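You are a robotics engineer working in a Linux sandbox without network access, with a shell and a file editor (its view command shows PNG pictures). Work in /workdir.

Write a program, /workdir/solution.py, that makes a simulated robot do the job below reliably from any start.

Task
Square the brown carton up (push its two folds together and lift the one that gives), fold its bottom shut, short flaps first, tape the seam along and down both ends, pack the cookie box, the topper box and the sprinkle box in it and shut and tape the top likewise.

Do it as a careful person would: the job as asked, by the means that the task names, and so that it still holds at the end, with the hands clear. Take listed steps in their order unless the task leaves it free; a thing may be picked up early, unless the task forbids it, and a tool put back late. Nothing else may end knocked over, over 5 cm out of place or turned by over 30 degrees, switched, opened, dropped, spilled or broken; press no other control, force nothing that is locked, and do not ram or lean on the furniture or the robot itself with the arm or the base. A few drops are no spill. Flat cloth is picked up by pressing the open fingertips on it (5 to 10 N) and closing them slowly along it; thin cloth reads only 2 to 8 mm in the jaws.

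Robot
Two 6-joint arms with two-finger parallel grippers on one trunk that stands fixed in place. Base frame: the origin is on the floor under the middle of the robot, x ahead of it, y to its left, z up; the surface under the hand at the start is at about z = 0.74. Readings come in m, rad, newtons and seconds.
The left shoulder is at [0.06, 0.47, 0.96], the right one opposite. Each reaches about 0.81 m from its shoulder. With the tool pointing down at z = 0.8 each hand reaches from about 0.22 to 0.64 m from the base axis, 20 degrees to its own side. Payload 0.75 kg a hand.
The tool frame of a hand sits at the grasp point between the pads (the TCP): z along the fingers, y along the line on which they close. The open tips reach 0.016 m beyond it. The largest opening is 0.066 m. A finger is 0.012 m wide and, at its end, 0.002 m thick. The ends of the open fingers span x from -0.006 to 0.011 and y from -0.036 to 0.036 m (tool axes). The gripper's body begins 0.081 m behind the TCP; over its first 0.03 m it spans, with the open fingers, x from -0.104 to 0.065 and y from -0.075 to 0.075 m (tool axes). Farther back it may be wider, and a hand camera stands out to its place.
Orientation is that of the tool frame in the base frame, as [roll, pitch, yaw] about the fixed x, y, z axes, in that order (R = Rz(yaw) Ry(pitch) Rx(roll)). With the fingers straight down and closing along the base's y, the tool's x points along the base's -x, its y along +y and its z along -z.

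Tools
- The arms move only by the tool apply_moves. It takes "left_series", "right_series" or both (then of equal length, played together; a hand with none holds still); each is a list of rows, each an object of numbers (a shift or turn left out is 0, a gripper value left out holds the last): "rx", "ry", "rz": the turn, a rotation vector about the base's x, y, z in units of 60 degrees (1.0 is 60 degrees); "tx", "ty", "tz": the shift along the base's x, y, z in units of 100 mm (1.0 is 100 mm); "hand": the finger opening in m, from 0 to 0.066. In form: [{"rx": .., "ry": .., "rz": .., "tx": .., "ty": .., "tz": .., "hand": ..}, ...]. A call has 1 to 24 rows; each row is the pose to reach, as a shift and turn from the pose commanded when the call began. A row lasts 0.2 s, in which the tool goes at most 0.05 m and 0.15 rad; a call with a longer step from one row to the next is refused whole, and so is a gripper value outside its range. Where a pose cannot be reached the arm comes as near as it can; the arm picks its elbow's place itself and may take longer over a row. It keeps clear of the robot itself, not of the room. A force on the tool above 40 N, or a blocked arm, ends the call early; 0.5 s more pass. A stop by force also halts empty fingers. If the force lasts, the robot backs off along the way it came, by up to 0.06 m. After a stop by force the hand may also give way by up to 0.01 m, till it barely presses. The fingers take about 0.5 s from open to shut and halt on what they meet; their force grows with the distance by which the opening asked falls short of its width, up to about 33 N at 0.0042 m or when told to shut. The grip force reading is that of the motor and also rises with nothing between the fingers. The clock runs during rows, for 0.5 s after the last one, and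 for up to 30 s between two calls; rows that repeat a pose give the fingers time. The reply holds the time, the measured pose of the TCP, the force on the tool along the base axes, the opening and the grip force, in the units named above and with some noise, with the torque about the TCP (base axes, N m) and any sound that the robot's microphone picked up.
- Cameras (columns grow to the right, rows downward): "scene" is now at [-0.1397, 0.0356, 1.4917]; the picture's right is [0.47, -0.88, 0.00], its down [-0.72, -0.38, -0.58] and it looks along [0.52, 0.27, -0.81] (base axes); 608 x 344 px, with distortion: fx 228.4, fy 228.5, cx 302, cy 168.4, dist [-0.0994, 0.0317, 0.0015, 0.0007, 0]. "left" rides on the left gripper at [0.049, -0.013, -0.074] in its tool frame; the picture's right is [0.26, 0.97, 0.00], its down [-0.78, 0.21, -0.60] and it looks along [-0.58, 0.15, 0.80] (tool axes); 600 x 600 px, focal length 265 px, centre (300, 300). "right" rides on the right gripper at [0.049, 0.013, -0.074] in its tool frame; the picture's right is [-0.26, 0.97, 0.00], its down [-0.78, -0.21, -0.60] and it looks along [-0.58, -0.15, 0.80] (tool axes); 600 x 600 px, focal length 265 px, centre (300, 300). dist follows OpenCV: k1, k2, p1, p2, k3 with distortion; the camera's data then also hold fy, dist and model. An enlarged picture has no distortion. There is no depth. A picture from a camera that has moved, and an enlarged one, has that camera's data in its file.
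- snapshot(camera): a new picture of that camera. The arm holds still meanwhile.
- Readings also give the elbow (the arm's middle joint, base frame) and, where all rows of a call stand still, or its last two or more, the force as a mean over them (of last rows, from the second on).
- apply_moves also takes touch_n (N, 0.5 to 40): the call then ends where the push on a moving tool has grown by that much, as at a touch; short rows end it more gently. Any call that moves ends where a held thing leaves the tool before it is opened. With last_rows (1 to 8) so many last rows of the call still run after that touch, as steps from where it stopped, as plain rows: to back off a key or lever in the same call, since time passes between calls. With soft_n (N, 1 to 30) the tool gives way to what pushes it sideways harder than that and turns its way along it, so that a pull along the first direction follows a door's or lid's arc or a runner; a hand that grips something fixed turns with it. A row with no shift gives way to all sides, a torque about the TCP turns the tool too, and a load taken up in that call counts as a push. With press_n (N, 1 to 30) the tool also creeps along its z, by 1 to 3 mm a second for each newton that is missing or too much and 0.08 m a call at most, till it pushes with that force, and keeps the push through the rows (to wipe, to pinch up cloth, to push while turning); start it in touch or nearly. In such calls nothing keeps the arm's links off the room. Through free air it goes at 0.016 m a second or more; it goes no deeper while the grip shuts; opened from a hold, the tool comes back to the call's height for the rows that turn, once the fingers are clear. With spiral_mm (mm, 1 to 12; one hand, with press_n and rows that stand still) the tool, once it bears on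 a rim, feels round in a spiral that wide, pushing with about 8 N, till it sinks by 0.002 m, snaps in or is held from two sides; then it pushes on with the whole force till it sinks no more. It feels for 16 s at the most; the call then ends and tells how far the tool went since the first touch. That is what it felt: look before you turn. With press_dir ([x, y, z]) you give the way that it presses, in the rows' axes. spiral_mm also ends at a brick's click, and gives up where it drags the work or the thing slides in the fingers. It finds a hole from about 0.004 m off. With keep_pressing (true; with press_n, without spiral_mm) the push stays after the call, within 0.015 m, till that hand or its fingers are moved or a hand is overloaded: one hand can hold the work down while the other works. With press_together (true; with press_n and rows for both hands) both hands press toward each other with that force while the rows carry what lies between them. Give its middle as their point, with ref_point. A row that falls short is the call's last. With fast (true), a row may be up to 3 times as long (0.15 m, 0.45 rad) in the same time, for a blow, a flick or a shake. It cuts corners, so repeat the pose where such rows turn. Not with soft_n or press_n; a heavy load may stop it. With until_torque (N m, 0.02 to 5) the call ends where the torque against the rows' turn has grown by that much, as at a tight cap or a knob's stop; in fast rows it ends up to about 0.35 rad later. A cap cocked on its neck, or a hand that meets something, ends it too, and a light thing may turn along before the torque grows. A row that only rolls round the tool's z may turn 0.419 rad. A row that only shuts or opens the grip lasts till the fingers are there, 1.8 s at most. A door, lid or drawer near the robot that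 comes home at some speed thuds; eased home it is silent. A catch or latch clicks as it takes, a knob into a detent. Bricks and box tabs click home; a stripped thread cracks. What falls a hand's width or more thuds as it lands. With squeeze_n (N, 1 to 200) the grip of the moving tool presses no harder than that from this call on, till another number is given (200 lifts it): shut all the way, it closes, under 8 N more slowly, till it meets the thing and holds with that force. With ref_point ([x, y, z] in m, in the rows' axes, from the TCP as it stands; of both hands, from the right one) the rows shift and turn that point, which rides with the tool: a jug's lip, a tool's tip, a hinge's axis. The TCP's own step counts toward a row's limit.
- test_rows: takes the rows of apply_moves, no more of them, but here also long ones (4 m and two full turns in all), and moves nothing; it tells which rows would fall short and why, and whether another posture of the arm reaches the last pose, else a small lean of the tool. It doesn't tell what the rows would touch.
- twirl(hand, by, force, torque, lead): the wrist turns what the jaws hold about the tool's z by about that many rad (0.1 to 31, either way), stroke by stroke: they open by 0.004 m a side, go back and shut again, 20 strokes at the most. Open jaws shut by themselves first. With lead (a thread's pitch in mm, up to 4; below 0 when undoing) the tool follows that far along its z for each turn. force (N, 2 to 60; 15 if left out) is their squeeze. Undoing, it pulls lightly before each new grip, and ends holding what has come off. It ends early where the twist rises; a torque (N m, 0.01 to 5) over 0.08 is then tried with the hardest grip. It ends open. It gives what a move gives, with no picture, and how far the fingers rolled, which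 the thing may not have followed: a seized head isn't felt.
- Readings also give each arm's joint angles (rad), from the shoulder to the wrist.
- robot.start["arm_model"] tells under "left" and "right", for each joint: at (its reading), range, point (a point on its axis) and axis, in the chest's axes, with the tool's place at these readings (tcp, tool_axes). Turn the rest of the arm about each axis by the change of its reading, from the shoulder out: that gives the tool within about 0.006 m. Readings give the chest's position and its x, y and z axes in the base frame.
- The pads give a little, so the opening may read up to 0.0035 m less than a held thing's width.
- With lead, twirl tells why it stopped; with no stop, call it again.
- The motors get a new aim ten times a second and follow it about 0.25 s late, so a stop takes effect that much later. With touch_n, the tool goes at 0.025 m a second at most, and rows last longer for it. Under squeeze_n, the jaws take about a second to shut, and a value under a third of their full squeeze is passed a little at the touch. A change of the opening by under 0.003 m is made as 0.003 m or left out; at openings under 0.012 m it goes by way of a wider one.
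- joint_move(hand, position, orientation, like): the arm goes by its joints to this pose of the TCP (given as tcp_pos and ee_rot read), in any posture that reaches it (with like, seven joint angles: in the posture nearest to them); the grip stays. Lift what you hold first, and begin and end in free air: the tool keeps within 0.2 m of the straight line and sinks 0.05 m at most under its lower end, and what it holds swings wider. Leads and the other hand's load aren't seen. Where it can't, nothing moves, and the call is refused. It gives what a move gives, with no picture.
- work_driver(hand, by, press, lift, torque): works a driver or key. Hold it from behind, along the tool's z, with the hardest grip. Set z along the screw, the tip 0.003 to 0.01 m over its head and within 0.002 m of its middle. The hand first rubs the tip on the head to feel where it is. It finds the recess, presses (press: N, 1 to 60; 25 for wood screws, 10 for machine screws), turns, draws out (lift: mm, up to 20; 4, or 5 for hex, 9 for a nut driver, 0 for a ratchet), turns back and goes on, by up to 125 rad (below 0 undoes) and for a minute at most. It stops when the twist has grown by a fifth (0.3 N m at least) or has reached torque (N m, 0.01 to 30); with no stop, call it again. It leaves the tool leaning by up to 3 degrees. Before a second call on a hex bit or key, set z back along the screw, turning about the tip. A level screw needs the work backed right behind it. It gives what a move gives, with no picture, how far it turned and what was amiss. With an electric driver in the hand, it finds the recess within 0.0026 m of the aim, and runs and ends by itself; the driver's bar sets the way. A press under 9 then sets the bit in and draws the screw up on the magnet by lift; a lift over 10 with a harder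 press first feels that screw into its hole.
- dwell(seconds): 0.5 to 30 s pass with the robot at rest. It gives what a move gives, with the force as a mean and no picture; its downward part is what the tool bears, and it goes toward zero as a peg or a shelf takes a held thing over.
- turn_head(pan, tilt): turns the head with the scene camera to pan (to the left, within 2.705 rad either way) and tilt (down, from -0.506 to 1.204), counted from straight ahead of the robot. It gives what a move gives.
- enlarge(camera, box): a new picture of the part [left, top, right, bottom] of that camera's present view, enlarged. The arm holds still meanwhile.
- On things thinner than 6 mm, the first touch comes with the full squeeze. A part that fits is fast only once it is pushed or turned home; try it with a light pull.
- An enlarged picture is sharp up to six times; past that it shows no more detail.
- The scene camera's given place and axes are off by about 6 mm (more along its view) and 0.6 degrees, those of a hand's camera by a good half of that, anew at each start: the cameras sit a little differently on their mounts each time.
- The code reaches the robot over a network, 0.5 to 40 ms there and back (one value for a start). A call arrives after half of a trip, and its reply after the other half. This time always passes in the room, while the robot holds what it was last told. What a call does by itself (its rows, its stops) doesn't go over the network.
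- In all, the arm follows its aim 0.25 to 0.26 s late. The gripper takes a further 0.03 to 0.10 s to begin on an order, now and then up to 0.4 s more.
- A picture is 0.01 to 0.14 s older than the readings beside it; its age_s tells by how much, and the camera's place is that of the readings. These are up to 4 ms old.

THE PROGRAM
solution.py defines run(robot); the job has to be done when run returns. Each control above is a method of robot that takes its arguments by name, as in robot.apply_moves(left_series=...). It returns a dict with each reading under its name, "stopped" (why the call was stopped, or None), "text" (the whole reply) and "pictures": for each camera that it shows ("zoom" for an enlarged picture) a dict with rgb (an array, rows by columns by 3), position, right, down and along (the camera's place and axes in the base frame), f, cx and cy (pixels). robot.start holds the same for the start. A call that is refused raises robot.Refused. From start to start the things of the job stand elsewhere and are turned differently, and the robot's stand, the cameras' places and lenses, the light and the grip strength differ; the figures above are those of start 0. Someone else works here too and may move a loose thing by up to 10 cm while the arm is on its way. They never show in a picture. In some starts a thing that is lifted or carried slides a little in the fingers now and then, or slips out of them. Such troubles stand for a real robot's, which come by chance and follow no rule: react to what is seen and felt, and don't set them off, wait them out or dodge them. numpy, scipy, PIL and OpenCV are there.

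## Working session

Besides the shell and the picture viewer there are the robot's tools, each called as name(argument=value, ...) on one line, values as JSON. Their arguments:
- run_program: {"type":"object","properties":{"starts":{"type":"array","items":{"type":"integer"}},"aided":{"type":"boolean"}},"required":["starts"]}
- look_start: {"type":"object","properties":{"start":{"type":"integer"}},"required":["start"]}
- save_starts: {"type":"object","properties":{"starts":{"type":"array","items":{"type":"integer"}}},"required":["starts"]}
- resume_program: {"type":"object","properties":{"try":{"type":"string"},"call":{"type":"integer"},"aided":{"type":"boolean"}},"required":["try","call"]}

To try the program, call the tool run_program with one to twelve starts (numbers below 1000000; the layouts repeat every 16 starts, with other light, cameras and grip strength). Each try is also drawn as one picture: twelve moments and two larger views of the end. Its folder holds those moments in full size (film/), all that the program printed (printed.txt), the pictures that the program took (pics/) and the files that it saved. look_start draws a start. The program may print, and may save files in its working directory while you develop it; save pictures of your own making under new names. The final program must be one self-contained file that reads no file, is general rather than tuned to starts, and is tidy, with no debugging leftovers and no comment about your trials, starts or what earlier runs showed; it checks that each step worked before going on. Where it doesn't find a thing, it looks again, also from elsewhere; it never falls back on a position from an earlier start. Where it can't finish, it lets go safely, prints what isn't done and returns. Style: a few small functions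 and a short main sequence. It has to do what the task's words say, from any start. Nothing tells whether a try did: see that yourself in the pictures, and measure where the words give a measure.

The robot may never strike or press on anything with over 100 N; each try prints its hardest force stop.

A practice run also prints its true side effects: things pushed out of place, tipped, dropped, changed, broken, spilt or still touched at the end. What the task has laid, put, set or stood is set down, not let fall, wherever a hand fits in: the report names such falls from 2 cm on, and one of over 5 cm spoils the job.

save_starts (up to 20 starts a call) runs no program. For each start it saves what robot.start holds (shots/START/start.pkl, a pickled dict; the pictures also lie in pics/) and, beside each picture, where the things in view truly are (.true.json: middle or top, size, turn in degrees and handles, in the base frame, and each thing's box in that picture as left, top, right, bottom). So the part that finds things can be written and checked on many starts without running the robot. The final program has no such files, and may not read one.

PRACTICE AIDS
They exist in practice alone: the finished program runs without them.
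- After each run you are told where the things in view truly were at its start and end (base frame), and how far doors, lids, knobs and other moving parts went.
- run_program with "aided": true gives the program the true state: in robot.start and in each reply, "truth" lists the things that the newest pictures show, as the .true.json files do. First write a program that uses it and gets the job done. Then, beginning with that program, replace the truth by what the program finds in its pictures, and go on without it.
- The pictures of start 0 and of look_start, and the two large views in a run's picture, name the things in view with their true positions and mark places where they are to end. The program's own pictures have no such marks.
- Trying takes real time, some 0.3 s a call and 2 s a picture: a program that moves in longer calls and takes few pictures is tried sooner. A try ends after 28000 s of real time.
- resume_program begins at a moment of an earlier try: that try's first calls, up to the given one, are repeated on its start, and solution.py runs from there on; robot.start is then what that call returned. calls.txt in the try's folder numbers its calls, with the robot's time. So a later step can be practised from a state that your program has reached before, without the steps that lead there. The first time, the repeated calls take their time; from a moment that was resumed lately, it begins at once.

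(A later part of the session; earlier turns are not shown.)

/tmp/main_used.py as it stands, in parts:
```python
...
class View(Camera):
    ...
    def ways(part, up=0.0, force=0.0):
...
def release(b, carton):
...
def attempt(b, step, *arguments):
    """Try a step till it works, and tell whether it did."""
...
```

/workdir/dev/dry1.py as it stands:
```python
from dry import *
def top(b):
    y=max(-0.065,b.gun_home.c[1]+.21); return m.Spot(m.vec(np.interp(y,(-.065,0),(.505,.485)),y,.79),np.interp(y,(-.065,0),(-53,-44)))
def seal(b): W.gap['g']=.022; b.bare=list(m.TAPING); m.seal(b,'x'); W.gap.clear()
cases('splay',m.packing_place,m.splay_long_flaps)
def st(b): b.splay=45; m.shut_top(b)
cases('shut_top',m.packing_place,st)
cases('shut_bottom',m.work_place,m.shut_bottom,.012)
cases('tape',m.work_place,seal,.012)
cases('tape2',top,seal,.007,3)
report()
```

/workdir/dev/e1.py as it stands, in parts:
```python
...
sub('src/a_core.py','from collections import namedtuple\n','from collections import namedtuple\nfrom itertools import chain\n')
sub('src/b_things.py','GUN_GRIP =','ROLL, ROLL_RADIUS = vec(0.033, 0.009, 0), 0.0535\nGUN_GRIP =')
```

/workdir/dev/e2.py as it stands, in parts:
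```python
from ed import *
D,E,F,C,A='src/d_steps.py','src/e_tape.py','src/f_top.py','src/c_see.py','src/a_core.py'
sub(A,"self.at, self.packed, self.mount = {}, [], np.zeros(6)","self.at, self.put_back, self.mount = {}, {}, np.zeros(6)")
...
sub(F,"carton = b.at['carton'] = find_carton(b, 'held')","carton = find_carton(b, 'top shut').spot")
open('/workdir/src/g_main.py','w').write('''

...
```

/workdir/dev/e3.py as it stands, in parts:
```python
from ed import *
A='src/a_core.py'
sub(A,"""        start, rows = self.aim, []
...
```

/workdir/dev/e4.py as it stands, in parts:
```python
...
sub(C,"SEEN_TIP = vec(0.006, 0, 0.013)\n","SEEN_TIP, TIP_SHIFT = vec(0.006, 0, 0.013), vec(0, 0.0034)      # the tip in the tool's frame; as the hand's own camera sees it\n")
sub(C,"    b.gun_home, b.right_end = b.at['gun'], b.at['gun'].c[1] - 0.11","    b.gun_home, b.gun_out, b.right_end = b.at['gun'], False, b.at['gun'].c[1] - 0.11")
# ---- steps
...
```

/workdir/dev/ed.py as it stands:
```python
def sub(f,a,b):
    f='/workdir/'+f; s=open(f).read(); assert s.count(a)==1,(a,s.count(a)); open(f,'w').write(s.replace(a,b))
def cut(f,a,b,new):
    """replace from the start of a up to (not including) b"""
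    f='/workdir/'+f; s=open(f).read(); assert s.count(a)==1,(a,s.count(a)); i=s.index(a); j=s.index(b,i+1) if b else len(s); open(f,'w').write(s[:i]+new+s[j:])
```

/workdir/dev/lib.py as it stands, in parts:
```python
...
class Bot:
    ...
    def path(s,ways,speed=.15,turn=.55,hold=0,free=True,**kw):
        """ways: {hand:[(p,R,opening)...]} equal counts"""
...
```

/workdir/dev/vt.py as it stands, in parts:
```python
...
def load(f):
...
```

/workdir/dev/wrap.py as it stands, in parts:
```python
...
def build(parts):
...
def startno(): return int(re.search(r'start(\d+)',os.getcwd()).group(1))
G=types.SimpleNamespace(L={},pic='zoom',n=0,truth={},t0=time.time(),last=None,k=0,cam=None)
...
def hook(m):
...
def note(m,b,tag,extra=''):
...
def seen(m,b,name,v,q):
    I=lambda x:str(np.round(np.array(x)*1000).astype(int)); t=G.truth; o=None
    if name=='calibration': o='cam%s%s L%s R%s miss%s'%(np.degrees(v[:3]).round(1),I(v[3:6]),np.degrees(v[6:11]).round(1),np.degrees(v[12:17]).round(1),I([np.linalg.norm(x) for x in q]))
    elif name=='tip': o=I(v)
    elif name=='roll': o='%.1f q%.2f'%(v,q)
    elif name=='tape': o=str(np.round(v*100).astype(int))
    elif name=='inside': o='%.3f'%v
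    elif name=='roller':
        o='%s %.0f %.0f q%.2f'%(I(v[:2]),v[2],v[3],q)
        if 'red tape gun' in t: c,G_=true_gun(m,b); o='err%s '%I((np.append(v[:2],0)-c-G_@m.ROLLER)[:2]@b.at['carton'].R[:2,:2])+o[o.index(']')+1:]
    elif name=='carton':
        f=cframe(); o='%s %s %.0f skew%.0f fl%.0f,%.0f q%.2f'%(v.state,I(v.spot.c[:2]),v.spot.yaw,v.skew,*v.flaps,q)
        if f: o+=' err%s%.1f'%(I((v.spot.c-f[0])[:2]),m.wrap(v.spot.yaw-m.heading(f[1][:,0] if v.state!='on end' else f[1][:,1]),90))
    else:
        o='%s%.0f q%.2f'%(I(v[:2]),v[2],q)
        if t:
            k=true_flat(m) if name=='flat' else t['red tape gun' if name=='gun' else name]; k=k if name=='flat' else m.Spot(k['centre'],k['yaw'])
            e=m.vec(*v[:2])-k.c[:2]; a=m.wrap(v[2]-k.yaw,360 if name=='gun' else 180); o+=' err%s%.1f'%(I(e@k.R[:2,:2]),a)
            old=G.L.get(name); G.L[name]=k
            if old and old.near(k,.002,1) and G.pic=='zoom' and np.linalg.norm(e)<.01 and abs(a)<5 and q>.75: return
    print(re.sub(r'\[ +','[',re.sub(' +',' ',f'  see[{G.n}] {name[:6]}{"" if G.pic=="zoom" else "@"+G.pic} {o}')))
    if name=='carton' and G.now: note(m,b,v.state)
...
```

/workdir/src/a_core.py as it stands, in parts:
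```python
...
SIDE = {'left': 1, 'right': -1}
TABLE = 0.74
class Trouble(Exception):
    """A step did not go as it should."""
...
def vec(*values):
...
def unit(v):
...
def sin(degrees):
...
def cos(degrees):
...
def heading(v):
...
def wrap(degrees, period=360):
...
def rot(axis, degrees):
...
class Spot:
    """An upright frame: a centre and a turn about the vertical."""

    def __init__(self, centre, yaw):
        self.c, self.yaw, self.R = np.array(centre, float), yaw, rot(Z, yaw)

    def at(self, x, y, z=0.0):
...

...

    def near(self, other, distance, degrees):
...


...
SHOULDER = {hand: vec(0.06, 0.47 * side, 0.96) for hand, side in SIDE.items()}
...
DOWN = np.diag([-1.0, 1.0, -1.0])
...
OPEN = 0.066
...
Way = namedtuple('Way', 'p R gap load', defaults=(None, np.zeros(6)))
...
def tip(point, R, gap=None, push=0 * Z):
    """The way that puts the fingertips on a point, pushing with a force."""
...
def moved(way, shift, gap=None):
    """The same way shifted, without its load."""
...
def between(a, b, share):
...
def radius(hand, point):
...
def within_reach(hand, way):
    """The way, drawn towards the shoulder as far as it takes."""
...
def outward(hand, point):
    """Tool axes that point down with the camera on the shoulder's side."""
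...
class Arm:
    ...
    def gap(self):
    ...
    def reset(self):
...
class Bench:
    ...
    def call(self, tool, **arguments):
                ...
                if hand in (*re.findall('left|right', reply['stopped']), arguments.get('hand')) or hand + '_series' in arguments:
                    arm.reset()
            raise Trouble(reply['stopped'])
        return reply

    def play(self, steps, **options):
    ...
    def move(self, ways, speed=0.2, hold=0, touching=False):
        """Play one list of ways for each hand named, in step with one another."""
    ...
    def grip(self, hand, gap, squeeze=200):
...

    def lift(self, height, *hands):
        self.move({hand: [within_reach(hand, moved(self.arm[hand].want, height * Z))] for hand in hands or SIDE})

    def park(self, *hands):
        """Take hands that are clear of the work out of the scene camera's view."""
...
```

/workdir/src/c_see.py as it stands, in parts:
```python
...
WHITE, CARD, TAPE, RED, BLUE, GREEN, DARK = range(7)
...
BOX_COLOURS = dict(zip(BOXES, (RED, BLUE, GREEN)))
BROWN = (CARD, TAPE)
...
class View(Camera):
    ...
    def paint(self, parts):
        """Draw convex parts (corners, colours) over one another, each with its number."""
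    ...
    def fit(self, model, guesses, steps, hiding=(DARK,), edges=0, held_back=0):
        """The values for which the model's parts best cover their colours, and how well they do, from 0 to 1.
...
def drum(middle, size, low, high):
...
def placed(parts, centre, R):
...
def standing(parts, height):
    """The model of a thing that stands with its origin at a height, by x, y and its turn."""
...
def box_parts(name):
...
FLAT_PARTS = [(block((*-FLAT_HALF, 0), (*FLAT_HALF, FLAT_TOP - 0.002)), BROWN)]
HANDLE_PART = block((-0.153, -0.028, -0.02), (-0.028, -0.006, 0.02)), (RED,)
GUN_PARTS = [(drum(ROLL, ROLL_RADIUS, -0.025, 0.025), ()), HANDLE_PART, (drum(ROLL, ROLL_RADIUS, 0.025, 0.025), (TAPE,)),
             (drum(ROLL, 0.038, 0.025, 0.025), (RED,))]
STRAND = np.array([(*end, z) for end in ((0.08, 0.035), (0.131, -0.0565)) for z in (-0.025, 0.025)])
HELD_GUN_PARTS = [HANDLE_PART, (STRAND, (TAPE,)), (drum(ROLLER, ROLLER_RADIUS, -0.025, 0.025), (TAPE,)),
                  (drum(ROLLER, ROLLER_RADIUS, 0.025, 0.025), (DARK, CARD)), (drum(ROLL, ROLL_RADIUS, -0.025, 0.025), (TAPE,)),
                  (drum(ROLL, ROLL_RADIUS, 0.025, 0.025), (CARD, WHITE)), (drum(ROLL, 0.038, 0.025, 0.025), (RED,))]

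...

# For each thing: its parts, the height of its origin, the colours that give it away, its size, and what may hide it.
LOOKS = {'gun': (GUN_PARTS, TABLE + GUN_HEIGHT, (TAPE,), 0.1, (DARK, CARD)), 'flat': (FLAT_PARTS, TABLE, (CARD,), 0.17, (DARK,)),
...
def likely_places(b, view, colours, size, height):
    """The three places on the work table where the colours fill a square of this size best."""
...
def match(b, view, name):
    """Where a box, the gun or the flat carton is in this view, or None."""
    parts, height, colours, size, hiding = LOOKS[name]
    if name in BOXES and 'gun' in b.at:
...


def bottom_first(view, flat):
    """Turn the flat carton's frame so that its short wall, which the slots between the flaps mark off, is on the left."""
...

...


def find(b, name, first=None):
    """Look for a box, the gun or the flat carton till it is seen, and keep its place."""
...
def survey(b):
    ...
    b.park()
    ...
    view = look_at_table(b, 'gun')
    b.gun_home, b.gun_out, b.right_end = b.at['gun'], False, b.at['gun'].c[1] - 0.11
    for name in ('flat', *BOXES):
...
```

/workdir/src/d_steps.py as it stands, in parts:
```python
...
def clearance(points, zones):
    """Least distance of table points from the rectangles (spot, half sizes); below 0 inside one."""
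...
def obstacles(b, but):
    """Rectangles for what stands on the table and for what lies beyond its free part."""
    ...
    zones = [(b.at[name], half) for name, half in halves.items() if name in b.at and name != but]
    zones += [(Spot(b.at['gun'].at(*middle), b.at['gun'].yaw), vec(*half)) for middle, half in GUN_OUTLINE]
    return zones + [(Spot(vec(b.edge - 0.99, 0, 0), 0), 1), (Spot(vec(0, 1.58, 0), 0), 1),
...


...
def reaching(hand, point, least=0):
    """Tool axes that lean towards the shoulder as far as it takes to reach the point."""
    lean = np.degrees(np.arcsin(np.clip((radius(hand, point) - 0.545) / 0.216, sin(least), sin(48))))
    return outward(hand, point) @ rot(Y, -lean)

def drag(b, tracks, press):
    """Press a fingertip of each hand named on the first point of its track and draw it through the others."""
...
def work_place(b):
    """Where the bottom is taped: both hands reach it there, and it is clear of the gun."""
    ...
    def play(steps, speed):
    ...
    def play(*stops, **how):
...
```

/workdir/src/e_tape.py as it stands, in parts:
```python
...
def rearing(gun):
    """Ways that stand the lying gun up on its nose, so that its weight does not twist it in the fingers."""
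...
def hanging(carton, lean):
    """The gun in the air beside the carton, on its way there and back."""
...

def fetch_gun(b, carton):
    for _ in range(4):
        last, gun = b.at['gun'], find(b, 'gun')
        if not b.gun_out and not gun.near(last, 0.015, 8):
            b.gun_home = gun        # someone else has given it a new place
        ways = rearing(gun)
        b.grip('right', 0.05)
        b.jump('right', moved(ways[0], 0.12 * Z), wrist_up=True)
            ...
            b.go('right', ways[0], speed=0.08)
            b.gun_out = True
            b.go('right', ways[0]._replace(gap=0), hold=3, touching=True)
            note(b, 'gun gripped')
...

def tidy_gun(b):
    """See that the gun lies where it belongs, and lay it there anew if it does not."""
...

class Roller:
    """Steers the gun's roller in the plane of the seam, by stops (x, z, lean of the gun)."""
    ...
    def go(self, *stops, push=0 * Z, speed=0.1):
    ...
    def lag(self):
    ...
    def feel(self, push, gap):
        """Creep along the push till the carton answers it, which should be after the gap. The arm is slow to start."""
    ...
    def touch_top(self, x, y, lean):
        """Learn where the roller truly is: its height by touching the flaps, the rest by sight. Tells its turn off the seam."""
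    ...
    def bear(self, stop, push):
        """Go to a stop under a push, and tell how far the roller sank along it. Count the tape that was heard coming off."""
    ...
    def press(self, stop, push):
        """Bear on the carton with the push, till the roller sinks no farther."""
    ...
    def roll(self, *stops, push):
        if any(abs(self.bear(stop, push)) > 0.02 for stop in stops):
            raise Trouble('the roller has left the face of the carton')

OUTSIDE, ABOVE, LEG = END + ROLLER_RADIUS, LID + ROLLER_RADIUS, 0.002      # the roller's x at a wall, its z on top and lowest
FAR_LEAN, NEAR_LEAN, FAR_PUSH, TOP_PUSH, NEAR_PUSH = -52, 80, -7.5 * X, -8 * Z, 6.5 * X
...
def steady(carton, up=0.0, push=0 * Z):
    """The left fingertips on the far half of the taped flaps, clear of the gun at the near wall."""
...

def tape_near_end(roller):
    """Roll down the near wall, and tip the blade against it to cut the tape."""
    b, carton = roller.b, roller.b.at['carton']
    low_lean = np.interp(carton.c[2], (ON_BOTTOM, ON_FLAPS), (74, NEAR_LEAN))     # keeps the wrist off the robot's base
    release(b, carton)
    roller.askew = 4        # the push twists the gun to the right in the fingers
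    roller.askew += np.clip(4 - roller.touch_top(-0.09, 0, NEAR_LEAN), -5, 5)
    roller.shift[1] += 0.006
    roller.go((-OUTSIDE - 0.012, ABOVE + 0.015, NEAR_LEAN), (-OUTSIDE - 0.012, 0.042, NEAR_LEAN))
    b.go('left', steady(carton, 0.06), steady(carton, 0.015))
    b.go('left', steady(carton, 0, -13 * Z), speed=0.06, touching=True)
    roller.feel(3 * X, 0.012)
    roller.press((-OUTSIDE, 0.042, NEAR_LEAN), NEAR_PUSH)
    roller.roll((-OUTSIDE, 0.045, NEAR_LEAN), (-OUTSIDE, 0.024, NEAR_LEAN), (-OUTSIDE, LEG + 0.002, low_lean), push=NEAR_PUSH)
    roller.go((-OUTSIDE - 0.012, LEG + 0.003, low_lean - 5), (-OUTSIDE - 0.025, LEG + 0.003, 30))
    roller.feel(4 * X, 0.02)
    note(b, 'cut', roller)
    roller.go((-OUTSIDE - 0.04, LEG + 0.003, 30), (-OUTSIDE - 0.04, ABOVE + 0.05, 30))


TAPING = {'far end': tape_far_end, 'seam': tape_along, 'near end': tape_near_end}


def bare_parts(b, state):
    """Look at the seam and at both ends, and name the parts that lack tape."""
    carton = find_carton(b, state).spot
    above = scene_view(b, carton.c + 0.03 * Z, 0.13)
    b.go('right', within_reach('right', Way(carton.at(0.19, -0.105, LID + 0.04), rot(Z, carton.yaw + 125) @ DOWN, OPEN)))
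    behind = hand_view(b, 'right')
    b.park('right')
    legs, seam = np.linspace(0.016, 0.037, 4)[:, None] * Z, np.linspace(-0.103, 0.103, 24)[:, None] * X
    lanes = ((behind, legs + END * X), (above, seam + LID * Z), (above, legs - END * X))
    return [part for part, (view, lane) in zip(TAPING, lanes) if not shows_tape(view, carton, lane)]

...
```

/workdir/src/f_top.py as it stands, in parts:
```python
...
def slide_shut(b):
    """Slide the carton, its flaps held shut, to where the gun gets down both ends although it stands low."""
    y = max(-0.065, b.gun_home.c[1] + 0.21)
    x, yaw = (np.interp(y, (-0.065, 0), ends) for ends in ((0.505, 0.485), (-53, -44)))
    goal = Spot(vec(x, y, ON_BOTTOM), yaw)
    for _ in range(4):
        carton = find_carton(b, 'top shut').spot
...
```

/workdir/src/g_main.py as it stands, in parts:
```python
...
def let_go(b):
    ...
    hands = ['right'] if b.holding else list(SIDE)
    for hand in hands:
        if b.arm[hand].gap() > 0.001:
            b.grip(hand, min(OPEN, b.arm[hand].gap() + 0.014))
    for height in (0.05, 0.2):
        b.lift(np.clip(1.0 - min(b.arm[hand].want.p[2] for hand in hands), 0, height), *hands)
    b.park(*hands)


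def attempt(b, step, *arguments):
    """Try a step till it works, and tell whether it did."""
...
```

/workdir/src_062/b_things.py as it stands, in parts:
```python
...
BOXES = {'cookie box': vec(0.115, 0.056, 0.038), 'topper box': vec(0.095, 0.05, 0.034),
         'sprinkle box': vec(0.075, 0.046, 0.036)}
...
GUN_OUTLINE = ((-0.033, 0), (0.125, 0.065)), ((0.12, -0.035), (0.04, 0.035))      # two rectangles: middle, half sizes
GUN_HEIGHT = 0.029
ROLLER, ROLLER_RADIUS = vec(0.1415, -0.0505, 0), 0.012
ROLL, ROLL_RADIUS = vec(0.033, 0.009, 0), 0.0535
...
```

```bash
cd /workdir; for f in runs/066_*/log.txt; do awk '/-125 4 (74|80)\]/{s=""; on=1; if($0~/snap/) s="rollsnap "; next} on&&/!!.*snap/{s=s "snap@" $2 " "} /cut \[/{match($0,/true\[[^]]*\]/); t=substr($0,RSTART,RLENGTH); match($0,/lag\[[^]]*\]/); print $1,s,t,substr($0,RSTART,RLENGTH); on=0}' $f; done; grep -n "Trouble\|??" runs/066_start{29,32,43}/log.txt | cut -c1-170; for s in 22 24 39 41 44; do sed -n '1,/== tape2/p' runs/066_start$s/log.txt | grep -n "Trouble\|??\|!!" | grep -v "heard" | cut -c1-150; done
```

```text
[164] snap@163  true[-127 1 0] lag[3 2 0]
[167] rollsnap  true[-164 -8 -49] lag[11 4 3]
[213]  true[-137 4 -13] lag[3 2 3]
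[161]  true[-138 5 -16] lag[4 2 2]
[380]  true[-167 -5 -11] lag[14 9 8]
[428]  true[-155 -6 -13] lag[5 6 10]
[476]  true[-149 -11 -14] lag[4 6 11]
[158] snap@156  true[-128 -7 3] lag[2 0 0]
[203] snap@203  true[-127 -7 -1] lag[2 0 0]
[399] rollsnap  true[-149 -1 -2] lag[5 2 4]
[171] snap@170  true[-134 -4 -6] lag[3 4 2]
[376]  true[-133 -18 34] lag[34 -3 -36]
[160]  true[-137 3 -14] lag[2 2 3]
[357] rollsnap  true[-147 -9 -3] lag[5 5 2]
[153]  true[-132 -2 -7] lag[2 1 0]
[357] rollsnap  true[-150 -9 -6] lag[6 4 4]
[159]  true[-131 -3 -6] lag[2 2 0]
[398]  true[-143 -13 1] lag[5 4 0]
[465]  true[-144 -14 0] lag[5 2 1]
[531]  true[-141 -16 2] lag[4 4 3]
[578]  true[-140 -6 -2] lag[5 2 2]
runs/066_start29/log.txt:19:  ?? 35 left sing [ 0.535  0.165  2.517  0.     0.111 -0.   ] [0.327 0.312 0.79 ]
runs/066_start29/log.txt:20:  ?? 36 left sing [0.535 0.205 2.519 0.    0.069 0.   ] [0.327 0.312 0.78 ]
runs/066_start29/log.txt:22:  ?? 37 left sing [0.535 0.246 2.519 0.    0.027 0.   ] [0.327 0.312 0.77 ]
runs/066_start29/log.txt:37:  ?? 58 left elbow 0.534 [0.295 0.342 1.006]
runs/066_start29/log.txt:38:  ?? 58 right wrist 0.615 [0.276 0.094 0.991]
runs/066_start29/log.txt:126:Trouble: stopped in row 5 (left hand): the held thing left the tool; the commanded pose is now the measured one
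runs/066_start29/log.txt:157:  ?? 276 right wrist 0.587 [0.357 0.017 0.898]
runs/066_start29/log.txt:159:  ?? 277 right wrist 0.589 [0.352 0.025 0.891]
runs/066_start29/log.txt:160:  ?? 278 right wrist 0.586 [0.324 0.041 0.829]
runs/066_start29/log.txt:162:  ?? 279 right wrist 0.585 [0.324 0.041 0.822]
runs/066_start29/log.txt:163:  ?? 280 right wrist 0.588 [0.327 0.04  0.838]
runs/066_start29/log.txt:164:  ?? 281 right wrist 0.586 [0.338 0.029 0.869]
runs/066_start29/log.txt:172:  ?? 293 right sing [ 0.979  0.188  2.174  1.52   0.168 -0.119] [ 0.291 -0.067  0.889]
runs/066_start32/log.txt:19:  ?? 36 left sing [ 0.851  0.308  2.314  0.     0.17  -0.   ] [0.301 0.195 0.78 ]
runs/066_start32/log.txt:21:  ?? 37 left sing [ 0.851  0.341  2.315  0.     0.137 -0.   ] [0.301 0.195 0.77 ]
runs/066_start32/log.txt:35:  ?? 58 left elbow 0.531 [0.299 0.301 0.999]
runs/066_start32/log.txt:36:  ?? 58 right wrist 0.589 [0.272 0.06  0.991]
runs/066_start32/log.txt:167:  ?? 316 right sing [ 0.961  0.158  2.22   1.604  0.176 -0.213] [ 0.289 -0.08   0.889]
29:  ?? 43 left sing [ 0.79   0.381  2.23   0.     0.181 -0.001] [0.333 0.195 0.77 ]
31:  ?? 44 left sing [ 0.795  0.355  2.286 -0.     0.152  0.   ] [0.321 0.204 0.77 ]
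45:  ?? 64 left elbow 0.532 [0.294 0.313 1.003]
47:  ?? 67 left wrist 0.587 [0.383 0.112 0.991]
48:  ?? 67 right wrist 0.587 [ 0.383 -0.112  0.991]
50:  ?? 68 left wrist 0.597 [0.392 0.112 0.975]
51:  ?? 68 right wrist 0.597 [ 0.392 -0.112  0.975]
52:  ?? 69 left wrist 0.595 [0.392 0.112 0.969]
53:  ?? 69 right wrist 0.595 [ 0.392 -0.112  0.969]
54:  ?? 70 left wrist 0.588 [0.388 0.112 0.989]
55:  ?? 70 right wrist 0.588 [ 0.388 -0.112  0.989]
161:  ?? 266 right wrist 0.587 [ 0.389 -0.009  0.915]
163:  ?? 267 right wrist 0.607 [0.392 0.021 0.891]
164:  !! 267 None {'right hand out of reach, approached as far as the arm can': 'row 5 (row 5: joint 2 at its end (1 is at the shoulder); short by 0.0
165:  ?? 268 right wrist 0.605 [0.364 0.037 0.835]
166:  ?? 269 right wrist 0.604 [0.364 0.037 0.829]
168:  ?? 270 right wrist 0.604 [0.364 0.037 0.822]
169:  ?? 271 right wrist 0.606 [0.367 0.036 0.838]
170:  ?? 272 right wrist 0.605 [0.378 0.025 0.869]
37:  ?? 61 left wrist 0.596 [0.388 0.112 0.981]
38:  ?? 61 right wrist 0.596 [ 0.388 -0.112  0.981]
40:  ?? 62 left wrist 0.594 [0.388 0.112 0.975]
41:  ?? 62 right wrist 0.594 [ 0.388 -0.112  0.975]
42:  ?? 63 left wrist 0.592 [0.388 0.112 0.969]
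43:  ?? 63 right wrist 0.592 [ 0.388 -0.112  0.969]
44:  ?? 64 left wrist 0.585 [0.385 0.112 0.989]
45:  ?? 64 right wrist 0.585 [ 0.385 -0.112  0.989]
125:  ?? 236 left wrist 0.587 [0.524 0.135 0.987]
167:  ?? 309 right wrist 0.592 [0.382 0.007 0.898]
169:  ?? 310 right wrist 0.594 [0.378 0.015 0.891]
170:  ?? 311 right wrist 0.591 [0.35  0.031 0.829]
172:  ?? 312 right wrist 0.591 [0.35  0.031 0.822]
173:  ?? 313 right wrist 0.593 [0.352 0.03  0.838]
174:  ?? 314 right wrist 0.592 [0.364 0.019 0.869]
25:  ?? 48 right sing [ 0.992  0.329  2.272 -0.     0.191 -0.   ] [ 0.266 -0.155  0.78 ]
27:  ?? 49 left sing [ 0.811  0.377  2.238 -0.001  0.177  0.002] [0.325 0.191 0.77 ]
28:  ?? 49 right sing [ 0.992  0.361  2.273 -0.     0.159 -0.   ] [ 0.266 -0.155  0.77 ]
30:  ?? 50 left sing [ 0.795  0.355  2.286 -0.     0.152  0.   ] [0.321 0.204 0.77 ]
155:  ?? 274 right wrist 0.587 [0.354 0.024 0.883]
157:  ?? 277 right wrist 0.586 [0.336 0.03  0.853]
19:  ?? 36 left sing [ 0.704  0.39   2.212  0.     0.191 -0.   ] [0.359 0.216 0.77 ]
21:  ?? 37 left sing [ 0.704  0.39   2.212  0.     0.191 -0.   ] [0.359 0.216 0.77 ]
139:  ?? 257 right wrist 0.585 [0.351 0.023 0.883]
20:  ?? 37 left sing [ 0.669  0.388  2.217  0.002  0.188 -0.003] [0.366 0.228 0.77 ]
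22:  ?? 38 left sing [ 0.795  0.355  2.286  0.     0.152 -0.   ] [0.321 0.204 0.77 ]
35:  ?? 58 left elbow 0.530 [0.291 0.32  1.007]
120:  !! 218 stopped in row 5 (left hand): the held thing left the tool; the commanded pose is now the measured one {}
121:Trouble: stopped in row 5 (left hand): the held thing left the tool; the commanded pose is now the measured one
123:  !! 220 stopped in row 9 (left hand): the force on the tool passed its limit at 40 N (the readings are from after the stop); the {}
124:Trouble: stopped in row 9 (left hand): the force on the tool passed its limit at 40 N (the readings are from after the stop); the commanded pose i
126:  ?? 222 right limit [ 0.284 -0.166  1.095 -0.     2.212  0.284] [ 0.3   -0.4    1.246]
144:  !! 255 stopped in row 6 (left hand): the held thing left the tool; the commanded pose is now the measured one {}
145:Trouble: stopped in row 6 (left hand): the held thing left the tool; the commanded pose is now the measured one
147:  ?? 257 left wrist 0.585 [0.612 0.365 0.971]
148:  ?? 259 right limit [ 0.284 -0.101  0.928 -0.     2.315  0.284] [ 0.3   -0.4    1.268]
149:  !! 259 None {'right hand out of reach, approached as far as the arm can': 'row 5 (row 5: joint 5 at its end (1 is at the shoulder); short by 0.0
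150:Trouble: a hand does not reach its place
152:  ?? 260 right limit [ 0.277 -0.181  1.12  -0.001  2.196  0.278] [ 0.299 -0.402  1.243]
153:  ?? 261 right limit [ 0.277 -0.181  1.12  -0.001  2.196  0.278] [ 0.299 -0.402  1.243]
171:  ?? 295 right wrist 0.586 [0.36  0.015 0.898]
173:  ?? 296 right wrist 0.589 [0.355 0.023 0.891]
174:  ?? 297 right wrist 0.586 [0.327 0.038 0.829]
176:  ?? 298 right wrist 0.585 [0.327 0.038 0.822]
177:  ?? 299 right wrist 0.588 [0.33  0.037 0.838]
178:  ?? 300 right wrist 0.586 [0.341 0.027 0.869]
```

```bash
cd /workdir/dev; cat > /tmp/e.py <<'E'
from ed import *
sub('src/f_top.py',"""    y = max(-0.065, b.gun_home.c[1] + 0.21)
    x, yaw = (np.interp(y, (-0.065, 0), ends) for ends in ((0.505, 0.485), (-53, -44)))
    goal = Spot(vec(x, y, ON_BOTTOM), yaw)
""","""    goal = Spot(vec(0.498, max(-0.045, b.gun_home.c[1] + 0.21), ON_BOTTOM), -44)
""")
sub('dev/dry1.py',"y=max(-0.065,b.gun_home.c[1]+.21); return m.Spot(m.vec(np.interp(y,(-.065,0),(.505,.485)),y,.79),np.interp(y,(-.065,0),(-53,-44)))","return m.Spot(m.vec(.498,max(-0.045,b.gun_home.c[1]+.21),.79),-44)")
sub('src/a_core.py',"""                    arm.reset()
""","""                    arm.reset()
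            if 'left the tool' in reply['stopped']:
                self.put_down = None
""")
sub('src/a_core.py',"""        self.move({hand: [within_reach(hand, moved(self.arm[hand].want, height * Z))] for hand in hands or SIDE})
""","""        ways = {hand: self.arm[hand].want for hand in hands}
        self.move({hand: [within_reach(hand, moved(way, np.clip(1.04 - way.p[2], 0, height) * Z))] for hand, way in ways.items()})
""")
sub('src/g_main.py',"b.lift(np.clip(1.0 - min(b.arm[hand].want.p[2] for hand in hands), 0, height), *hands)","b.lift(height, *hands)")
cut('src/e_tape.py','def tape_near_end','TAPING =','''def tape_near_end(roller):
    """Press the tape on just below the near edge, and roll it down the wall."""
    b, carton, middle = roller.b, roller.b.at['carton'], (-OUTSIDE, 0.028, NEAR_LEAN)
    low_lean = np.interp(carton.c[2], (ON_BOTTOM, ON_FLAPS), (74, NEAR_LEAN))     # keeps the wrist off the robot's base
    release(b, carton)
    roller.askew = 4        # the push twists the gun to the right in the fingers
    roller.askew += np.clip(4 - roller.touch_top(-0.09, 0, NEAR_LEAN), -5, 5)
    roller.shift[1] += 0.006
    roller.go((-OUTSIDE - 0.02, ABOVE + 0.015, NEAR_LEAN), middle - 0.02 * X)
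    b.go('left', steady(carton, 0.06), steady(carton, 0.015))
    b.go('left', steady(carton, 0, -13 * Z), speed=0.06, touching=True)
    roller.feel(3 * X, 0.02)
    roller.press(middle, NEAR_PUSH)
    roller.go((-OUTSIDE, 0.056, NEAR_LEAN), push=NEAR_PUSH, speed=0.03)
    note(b, 'near edge', roller)
    roller.go((-OUTSIDE - 0.016, 0.056, NEAR_LEAN), (-OUTSIDE - 0.016, 0.026, NEAR_LEAN), middle - 0.004 * X)
    roller.press(middle, NEAR_PUSH)
    roller.roll((-OUTSIDE, LEG + 0.002, low_lean), push=NEAR_PUSH)
    cut_tape(roller, low_lean)


def cut_tape(roller, lean):
    """Tip the blade towards the near wall, and push it on till the tape is heard to part."""
    roller.go((-OUTSIDE - 0.012, LEG + 0.003, lean - 5), (-OUTSIDE - 0.025, LEG + 0.008, 32))
    for x in np.arange(-OUTSIDE - 0.012, -OUTSIDE + 0.025, 0.006):
        roller.go((x, LEG + 0.008, 32), push=3 * X, speed=0.05)
        note(roller.b, 'cut', roller)
        if 'snap' in roller.b.heard or roller.lag()[0] > 0.012:
            break
    roller.go((-OUTSIDE - 0.035, LEG + 0.008, 32), (-OUTSIDE - 0.035, ABOVE + 0.05, 32))


''')
sub('src/e_tape.py',"""        if any(abs(self.bear(stop, push)) > 0.02 for stop in stops):
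            raise Trouble('the roller has left the face of the carton')""","""        if any(abs(self.bear(stop, push)) > 0.02 or np.linalg.norm(self.lag()) > 0.025 for stop in stops):
            raise Trouble('the roller does not run along the carton')""")
E
PYTHONPATH=. python /tmp/e.py; grep -n "b.lift\|self.lift" ../src/*.py; python dry1.py
```

```text
../src/e_tape.py:48:                b.put_down = lambda: (b.lift(0.1, 'right'), return_gun(b, carton)), 'right'
../src/e_tape.py:54:        b.lift(0.08, 'right')
../src/e_tape.py:65:    b.lift(0.12, 'right')
../src/e_tape.py:260:        b.lift(0.08, 'left')
../src/f_top.py:64:    b.lift(0.08, 'left')
../src/f_top.py:98:    b.put_down = lambda: (b.lift(0.1, hand), b.go(hand, *[moved(grasp, up * Z, 0) for up in (0.2, 0.02, 0.001)], touching=True)), hand
../src/g_main.py:15:        b.lift(height, *hands)
('shut_bottom', 'r wrist') 0.009 left shut (0.29, -0.21, 0.012, 0.012, -4) [ 0.323 -0.008  1.025]
('shut_top', 'r sing') 0.065 far free (0.216, -0.208, 0.015, 0.015, -4) [ 0.297 -0.053  0.889]
('shut_top', 'r wrist') 0.015  (0.3, -0.333, 0.015, 0.015, 4) [0.469 0.037 0.862]
('splay', 'l railtable') 0.001 inside (0.212, -0.276, 0, 0, 0) [0.396 0.147 0.847]
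('tape', 'r wrist') 0.005 felt top (0.3, -0.333, 0.012, 0.012, 4) [ 0.695 -0.09   0.951]
('tape2', 'r limit') 0.061 felt top (0.216, -0.208, 0.007, 0.007, -3) [0.284 0.25  0.883]
('tape2', 'r rail') 0.001 near edge (0.3, -0.333, -0.007, -0.007, 3) [0.249 0.162 0.881]
('tape2', 'r wrist') 0.001 felt top (0.216, -0.208, 0.007, 0.007, -3) [0.284 0.25  0.883]
```

```bash
cd /workdir/dev; cat > /tmp/e.py <<'E'
from ed import *
sub('src/a_core.py',"""        ways = {hand: self.arm[hand].want for hand in hands}
        self.move({hand: [within_reach(hand, moved(way, np.clip(1.04 - way.p[2], 0, height) * Z))] for hand, way in ways.items()})
""","""        self.go(hand, within_reach(hand, moved(self.arm[hand].want, height * Z)))
""")
sub('src/a_core.py',"def lift(self, height, *hands):","def lift(self, height, hand):")
cut('src/g_main.py',"    for hand in hands:\n        if b.arm[hand].gap()","def attempt","""    for hand in hands:
        if b.arm[hand].gap() > 0.001:
            b.grip(hand, min(OPEN, b.arm[hand].gap() + 0.014))
    for height, hand in product((0.05, 0.2), hands):
        b.lift(np.clip(1.0 - b.arm[hand].want.p[2], 0, height), hand)
    b.park(*hands)


""")
E
PYTHONPATH=. python /tmp/e.py; cd ..; cat dev/sv.py; ls runs/066_start41/see | tail -42 | head -12 | tr '\n' ' '; ls runs/062_start34/see | tail -14 | tr '\n' ' '; python - <<'E'
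import pickle,glob
for p in ('runs/066_start41/see/374*','runs/066_start41/see/308*', 'runs/062_start34/see/17[5-9]*'):
    for f in sorted(glob.glob(p))[:1]:
        d=pickle.load(open(f,'rb')); print(f,d['truth'].get('red tape gun'))
E
```

```text
import sys,glob,pickle,cv2,numpy as np
from PIL import Image
# sv cols scale gamma pattern... : montage of see/*.pkl pictures
cols,s,g=int(sys.argv[1]),float(sys.argv[2]),float(sys.argv[3]); ims=[]
for p in sys.argv[4:]:
    r,k=p.split(':')
    for f in sorted(glob.glob(f'/workdir/runs/{r}/see/{k}*.pkl')):
        im=pickle.load(open(f,'rb'))['pic']['rgb']; im=((im/255.)**g*255).astype('uint8'); im=cv2.resize(im,(int(608*s),int(608*s*im.shape[0]/im.shape[1])),interpolation=cv2.INTER_AREA)
        cv2.putText(im,f.split('/')[-3][-7:]+' '+f.split('/')[-1][:-4],(2,12),0,.4,(0,0,255)); ims.append(im)
H=max(i.shape[0] for i in ims); ims=[np.pad(i,((0,H-i.shape[0]),(0,0),(0,0))) for i in ims]
while len(ims)%cols: ims.append(ims[0]*0)
Image.fromarray(np.vstack([np.hstack(ims[i:i+cols]) for i in range(0,len(ims),cols)])).save('/workdir/v/a.png')
417_tape2_z.pkl 418_tape2_r.pkl 422_tape2_z.pkl 425_tape2_z.pkl 426_tape2_z.pkl 427_tape2_r.pkl 431_tape2_z.pkl 434_tape2_z.pkl 435_tape2_z.pkl 436_tape2_r.pkl 440_tape2_z.pkl 447_tape2_z.pkl 174_tape_r.pkl 176_gun_z.pkl 177_gun_z.pkl 178_gun_r.pkl 179_gun_l.pkl 181_gun_s.pkl 182_gun_z.pkl 184_gun_s.pkl 185_gun_z.pkl 189_gun_z.pkl 197_gun_z.pkl 198_gun_z.pkl 202_gun_z.pkl 213_fail_z.pkl runs/066_start41/see/374_tape2_z.pkl None
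runs/066_start41/see/308_tape2_z.pkl {'name': 'red tape gun', 'centre': [0.604, -0.249, 0.94], 'size': [0.307, 0.125, 0.058], 'yaw': 127.0, 'tilt': 91, 'foot_top_z': [0.778, 1.102], 'handles': [[0.627, -0.281, 1.026]]}
runs/062_start34/see/176_gun_z.pkl None
```

```bash
cd /workdir; python dev/sv.py 3 0.7 0.8 066_start41:374 066_start41:376 066_start41:398 062_start34:176 062_start34:177 062_start34:178 066_start44:415 066_start44:592 066_start24:421
```

```text
(no output)
```

View /workdir/v/a.png

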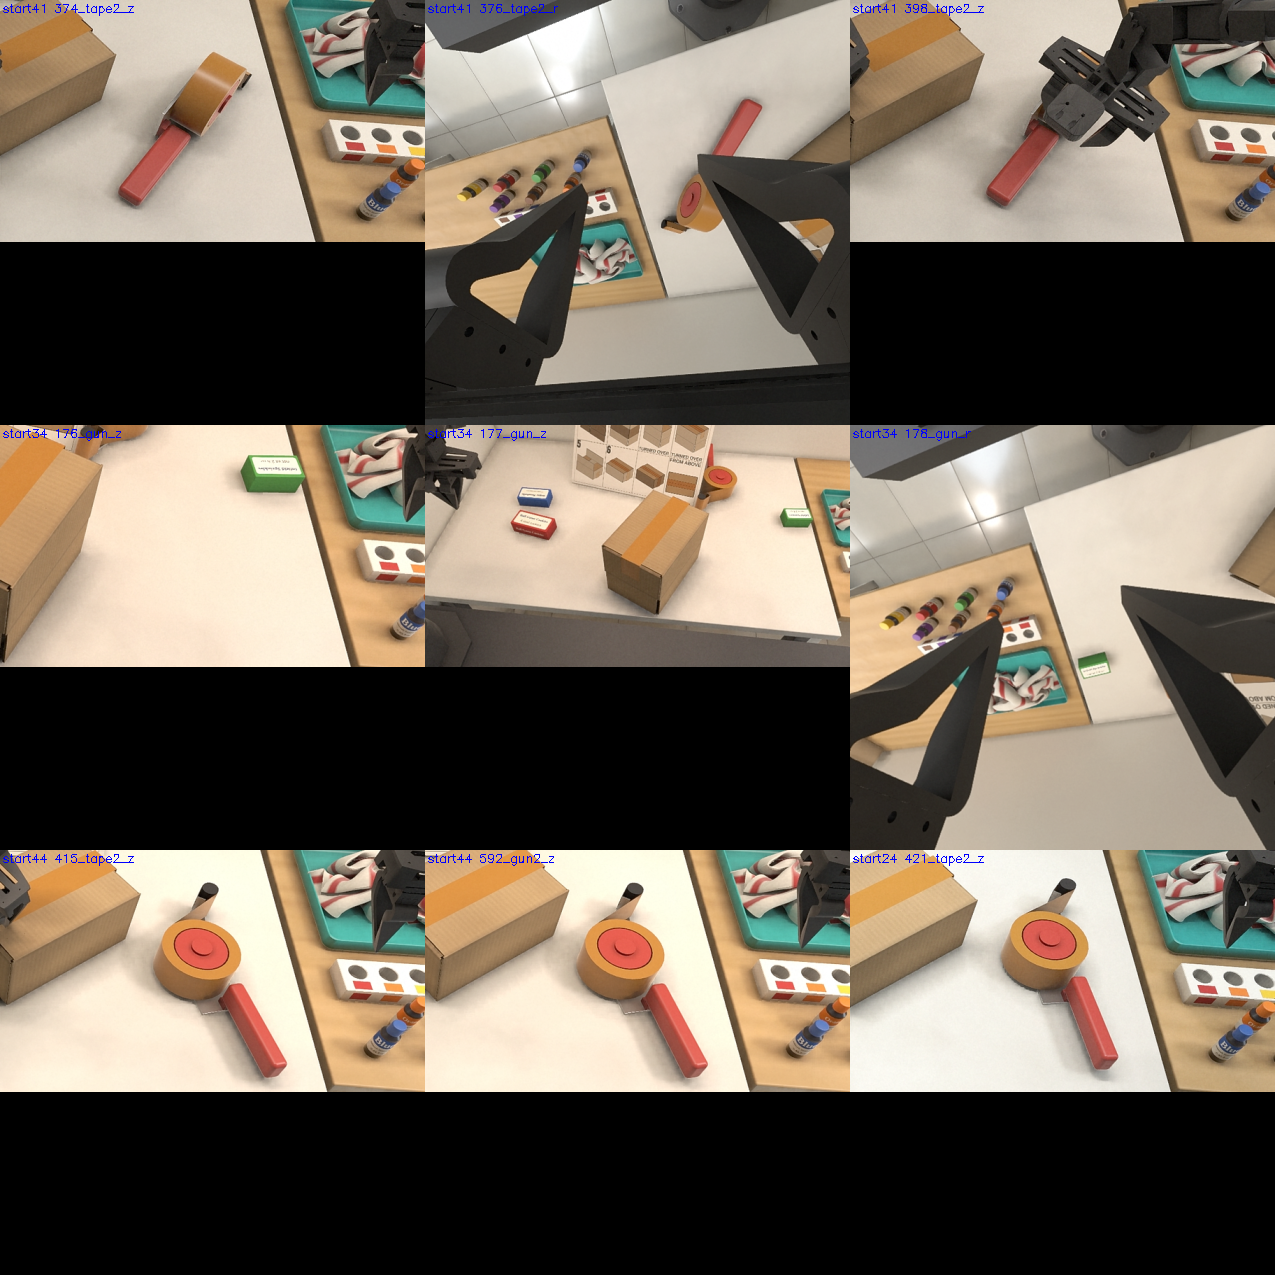

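```bash
cd /workdir/dev; cat > /tmp/e.py <<'E'
from ed import *
sub('src/a_core.py','''    """An upright frame: a centre and a turn about the vertical."""

    def __init__(self, centre, yaw):
        self.c, self.yaw, self.R = np.array(centre, float), yaw, rot(Z, yaw)
''','''    """An upright frame: a centre and a turn about the vertical; for a thing, also the way that it lies there."""

    def __init__(self, centre, yaw, lie=0):
        self.c, self.yaw, self.R, self.lie = np.array(centre, float), yaw, rot(Z, yaw), lie
''')
sub('src/b_things.py',"GUN_HEIGHT = 0.029\n","GUN_HEIGHT, HANDLE_END = 0.029, vec(-0.125, -0.017, 0)\nON_ITS_SIDE, UPSIDE_DOWN, ON_ITS_EDGE = range(3)\n")
cut('src/c_see.py',"GUN_PARTS = [(drum(ROLL, ROLL_RADIUS, -0.025, 0.025), ())","STRAND =",'''GUN_PARTS = [(drum(ROLL, ROLL_RADIUS, -0.025, 0.025), ()), HANDLE_PART, (drum(ROLL, ROLL_RADIUS, 0.025, 0.025), (TAPE,)),
             (drum(ROLL, 0.038, 0.025, 0.025), (RED,))]
FALLEN_GUN_PARTS = [HANDLE_PART, (drum(ROLL, ROLL_RADIUS, -0.025, 0.025), (TAPE, CARD))]
GUN_LIES = [GUN_PARTS, placed(FALLEN_GUN_PARTS + [(drum(ROLL, ROLL_RADIUS, -0.025, -0.025), ())], 0 * Z, rot(X, 180)),
            placed(FALLEN_GUN_PARTS, 0.017 * Z, rot(Y, -6.7) @ rot(X, 90))]
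''')
cut('src/c_see.py',"# For each thing: its parts","TIPS =",'''# For each thing: its parts by the way it lies, the height of its origin, the colours that give it away, its size, what may hide it.
LOOKS = {'gun': (GUN_LIES, TABLE + GUN_HEIGHT, (TAPE,), 0.1, (DARK, CARD)), 'flat': ([FLAT_PARTS], TABLE, (CARD,), 0.17, (DARK,)),
         **{name: ([box_parts(name)], TABLE + size[2] / 2, (BOX_COLOURS[name],), 0.07, (DARK, *BROWN)) for name, size in BOXES.items()}}
''')
cut('src/c_see.py',"    parts, height, colours, size, hiding = LOOKS[name]","def bottom_first",'''    lies, height, colours, size, hiding = LOOKS[name]
    if name in BOXES and 'gun' in b.at:
        view.colour[view.paint(placed(lies := GUN_LIES[b.at['gun'].lie], b.at['gun'].c, b.at['gun'].R)) > 0] = DARK
    nearby = [(*b.at[name].c[:2], b.at[name].yaw)] if name in b.at else []
    anywhere = ((*place[:2], yaw) for place in likely_places(b, view, colours, size, height)
                for yaw in range(0, 360 if name == 'gun' else 180, 30))
    for guesses, count, good in ((nearby, 1, 0.75), (chain(nearby, anywhere), len(lies), 0.62)):
        if guesses := list(guesses):
            fits = [view.fit(standing(parts, height), guesses, (size / 10, size / 10, 7), hiding) for parts in lies[:count]]
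            lie, ((x, y, yaw), quality) = max(enumerate(fits), key=lambda fit: fit[1][1])
            seen(b, name, (x, y, yaw, lie), quality)
            if quality > good:
                spot = Spot(vec(x, y, height), wrap(yaw), lie)
                return bottom_first(view, spot) if name == 'flat' else spot


'''.replace("lies := ",""))
sub('src/c_see.py',"b.gun_home, b.gun_out, b.right_end = b.at['gun'], False, b.at['gun'].c[1] - 0.11","b.gun_home, b.right_end = b.at['gun'], b.at['gun'].c[1] - 0.11")
sub('src/d_steps.py',"sin(least), sin(48))))","sin(least), sin(48 if point[2] < TABLE + 0.045 else 65))))")
sub('src/e_tape.py',"""        last, gun = b.at['gun'], find(b, 'gun')
        if not b.gun_out and not gun.near(last, 0.015, 8):
            b.gun_home = gun        # someone else has given it a new place
        ways = rearing(gun)
""","""        ways = rearing(tidy_gun(b))
""")
sub('src/e_tape.py',"            b.gun_out = True\n","")
cut('src/e_tape.py',"def tidy_gun","class Roller","")
sub('src/e_tape.py',"def fetch_gun(b, carton):",'''def push_gun_over(b, gun):
    """Tip the gun from its edge to the left, where it lands on its proper side, or to the right if there is no room."""
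    side = 1 if clearance(gun.at(ROLL[0], 0.11)[:2], obstacles(b, 'gun')) > 0.01 else -1
    points = [gun.at(ROLL[0], side * y, z) for y, z in ((-0.05, 0.16), (-0.05, 0.06), (0.04, 0.06), (0.03, 0.18))]
    b.go('right', *[tip(point, reaching('right', point), 0) for point in points], speed=0.1)


def lay_gun_home(b, gun):
    """Lift the gun by the end of its handle, held so loosely that it hangs; turn it, and lay it down in its place."""
    def laying(ahead, height, lean):
        return Way(b.gun_home.at(*HANDLE_END + vec(ahead, 0, height)), b.gun_home.R @ rot(Y, -lean) @ DOWN)

    end = handle_end(gun)
    twist = np.clip(wrap(gun.yaw + 180 * gun.lie - heading(end - SHOULDER['right'])), -170, 170)
    grasp = Way(end, reaching('right', end) @ rot(Z, -twist))
    above = within_reach('right', Way(end + 0.3 * Z, outward('right', end)))
    b.go('right', above, moved(grasp, 0.1 * Z, 0.055))
    b.go('right', grasp, speed=0.08)
    b.grip('right', 0, 12)
    note(b, 'end gripped')
    if b.arm['right'].gap() > 0.015:
        b.go('right', above._replace(R=above.R @ rot(Z, -twist)), above, laying(0.2, 0.3, 30), speed=0.12)
        note(b, 'hung')
        b.go('right', *[laying(0.2 - 0.278 * sin(a), 0.278 * cos(a) + 0.025 * sin(a) - GUN_HEIGHT, 30 - a / 2) for a in (0, 15, 30, 46)],
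             laying(0, 0, 0), speed=0.08, touching=True)
        note(b, 'laid')
    b.grip('right', 0.05)
    b.lift(0.12, 'right')


def handle_end(gun):
    return gun.at(*HANDLE_END * (1, 1 - 2 * gun.lie, 1))


def tidy_gun(b):
    """See that the gun lies on its side in its place; bring it there if it has fallen or was moved."""
    for _ in range(6):
        gun = find(b, 'gun')
        hub = gun.at(ROLL[0], 0, 0.025)
        if gun.lie == ON_ITS_SIDE and gun.near(b.gun_home, 0.045, 20):
            return gun
        if gun.lie == ON_ITS_EDGE:
            push_gun_over(b, gun)
        elif radius('right', handle_end(gun)) < np.clip(radius('right', hub), 0.58, 0.7):
            lay_gun_home(b, gun)
        else:
            drag(b, {'right': np.linspace(hub, hub + 0.14 * unit((b.gun_home.c - hub) * (1, 1, 0)), 4)}, 5)
        b.park('right')
    raise Trouble('the gun does not come to lie in its place')


def fetch_gun(b, carton):''')
sub('src/d_steps.py',"for middle, half in GUN_OUTLINE]","for middle, half in GUN_OUTLINE if but != 'gun']")
sub('dev/wrap.py',"o='%s%.0f q%.2f'%(I(v[:2]),v[2],q)","o='%s%.0f%s q%.2f'%(I(v[:2]),v[2],['','B','E'][v[3]],q)")
E
PYTHONPATH=. python /tmp/e.py; cd ..; python dev/chk.py
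cat > dev/sol_drop.py <<'E'
import sys; sys.path.insert(0,'/workdir/dev')
import wrap,numpy as np
def run(robot):
    m=wrap.build('abcdefg'); wrap.hook(m); G=wrap.G; n=wrap.startno(); rng=np.random.default_rng(n)
    def tell(b,tag):
        b.call('snapshot',camera='scene'); t=G.now.get('red tape gun')
        print('**',G.n,tag,t and (t['centre'],t['yaw'],t.get('tilt')),'home',b.gun_home.c[:2],round(b.gun_home.yaw))
    def tidy(b):
        ok=m.attempt(b,m.tidy_gun); tell(b,'tidied %s'%ok)
        if not ok: raise m.Trouble('x')
    def drop(b):
        carton=m.work_place(b); m.fetch_gun(b,carton); ways=m.rearing(b.gun_home)[::-1]
        line=[m.hanging(carton,30)]+[ways[0]._replace(p=ways[0].p+up*m.Z) for up in (.1,.03)]
        u=rng.uniform(.75,2); k=int(u); w=m.between(line[k],line[min(2,k+1)],u-k); e=m.between(line[k],line[min(2,k+1)],min(1,u-k+.2))
        b.go('right',*line[:k+1],w._replace(gap=.05),touching=True); b.put_down=None; b.call('dwell',seconds=2); b.lift(.05,'right'); b.park('right'); tell(b,'dropped %.2f'%u)
    def flip(b):
        g=m.find(b,'gun'); g.lie=1; h=m.handle_end; m.handle_end=lambda g:g.at(*m.HANDLE_END); m.lay_gun_home(b,g); m.handle_end=h; b.park('right'); tell(b,'flipped')
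    steps=[('survey',m.survey)]+([('flip',flip),('tidy',tidy)] if n%2 else [])
    for k in range(3): steps+=[('drop%d'%k,drop),('tidy%d'%k,tidy)]
    wrap.play(robot,m,steps+[('end',None)],'end')
E
cp dev/sol_drop.py solution.py
```

```text
undefined []
unused ['JOINT_RANGE', 'UPSIDE_DOWN', 'run'] []
1748 lines
```

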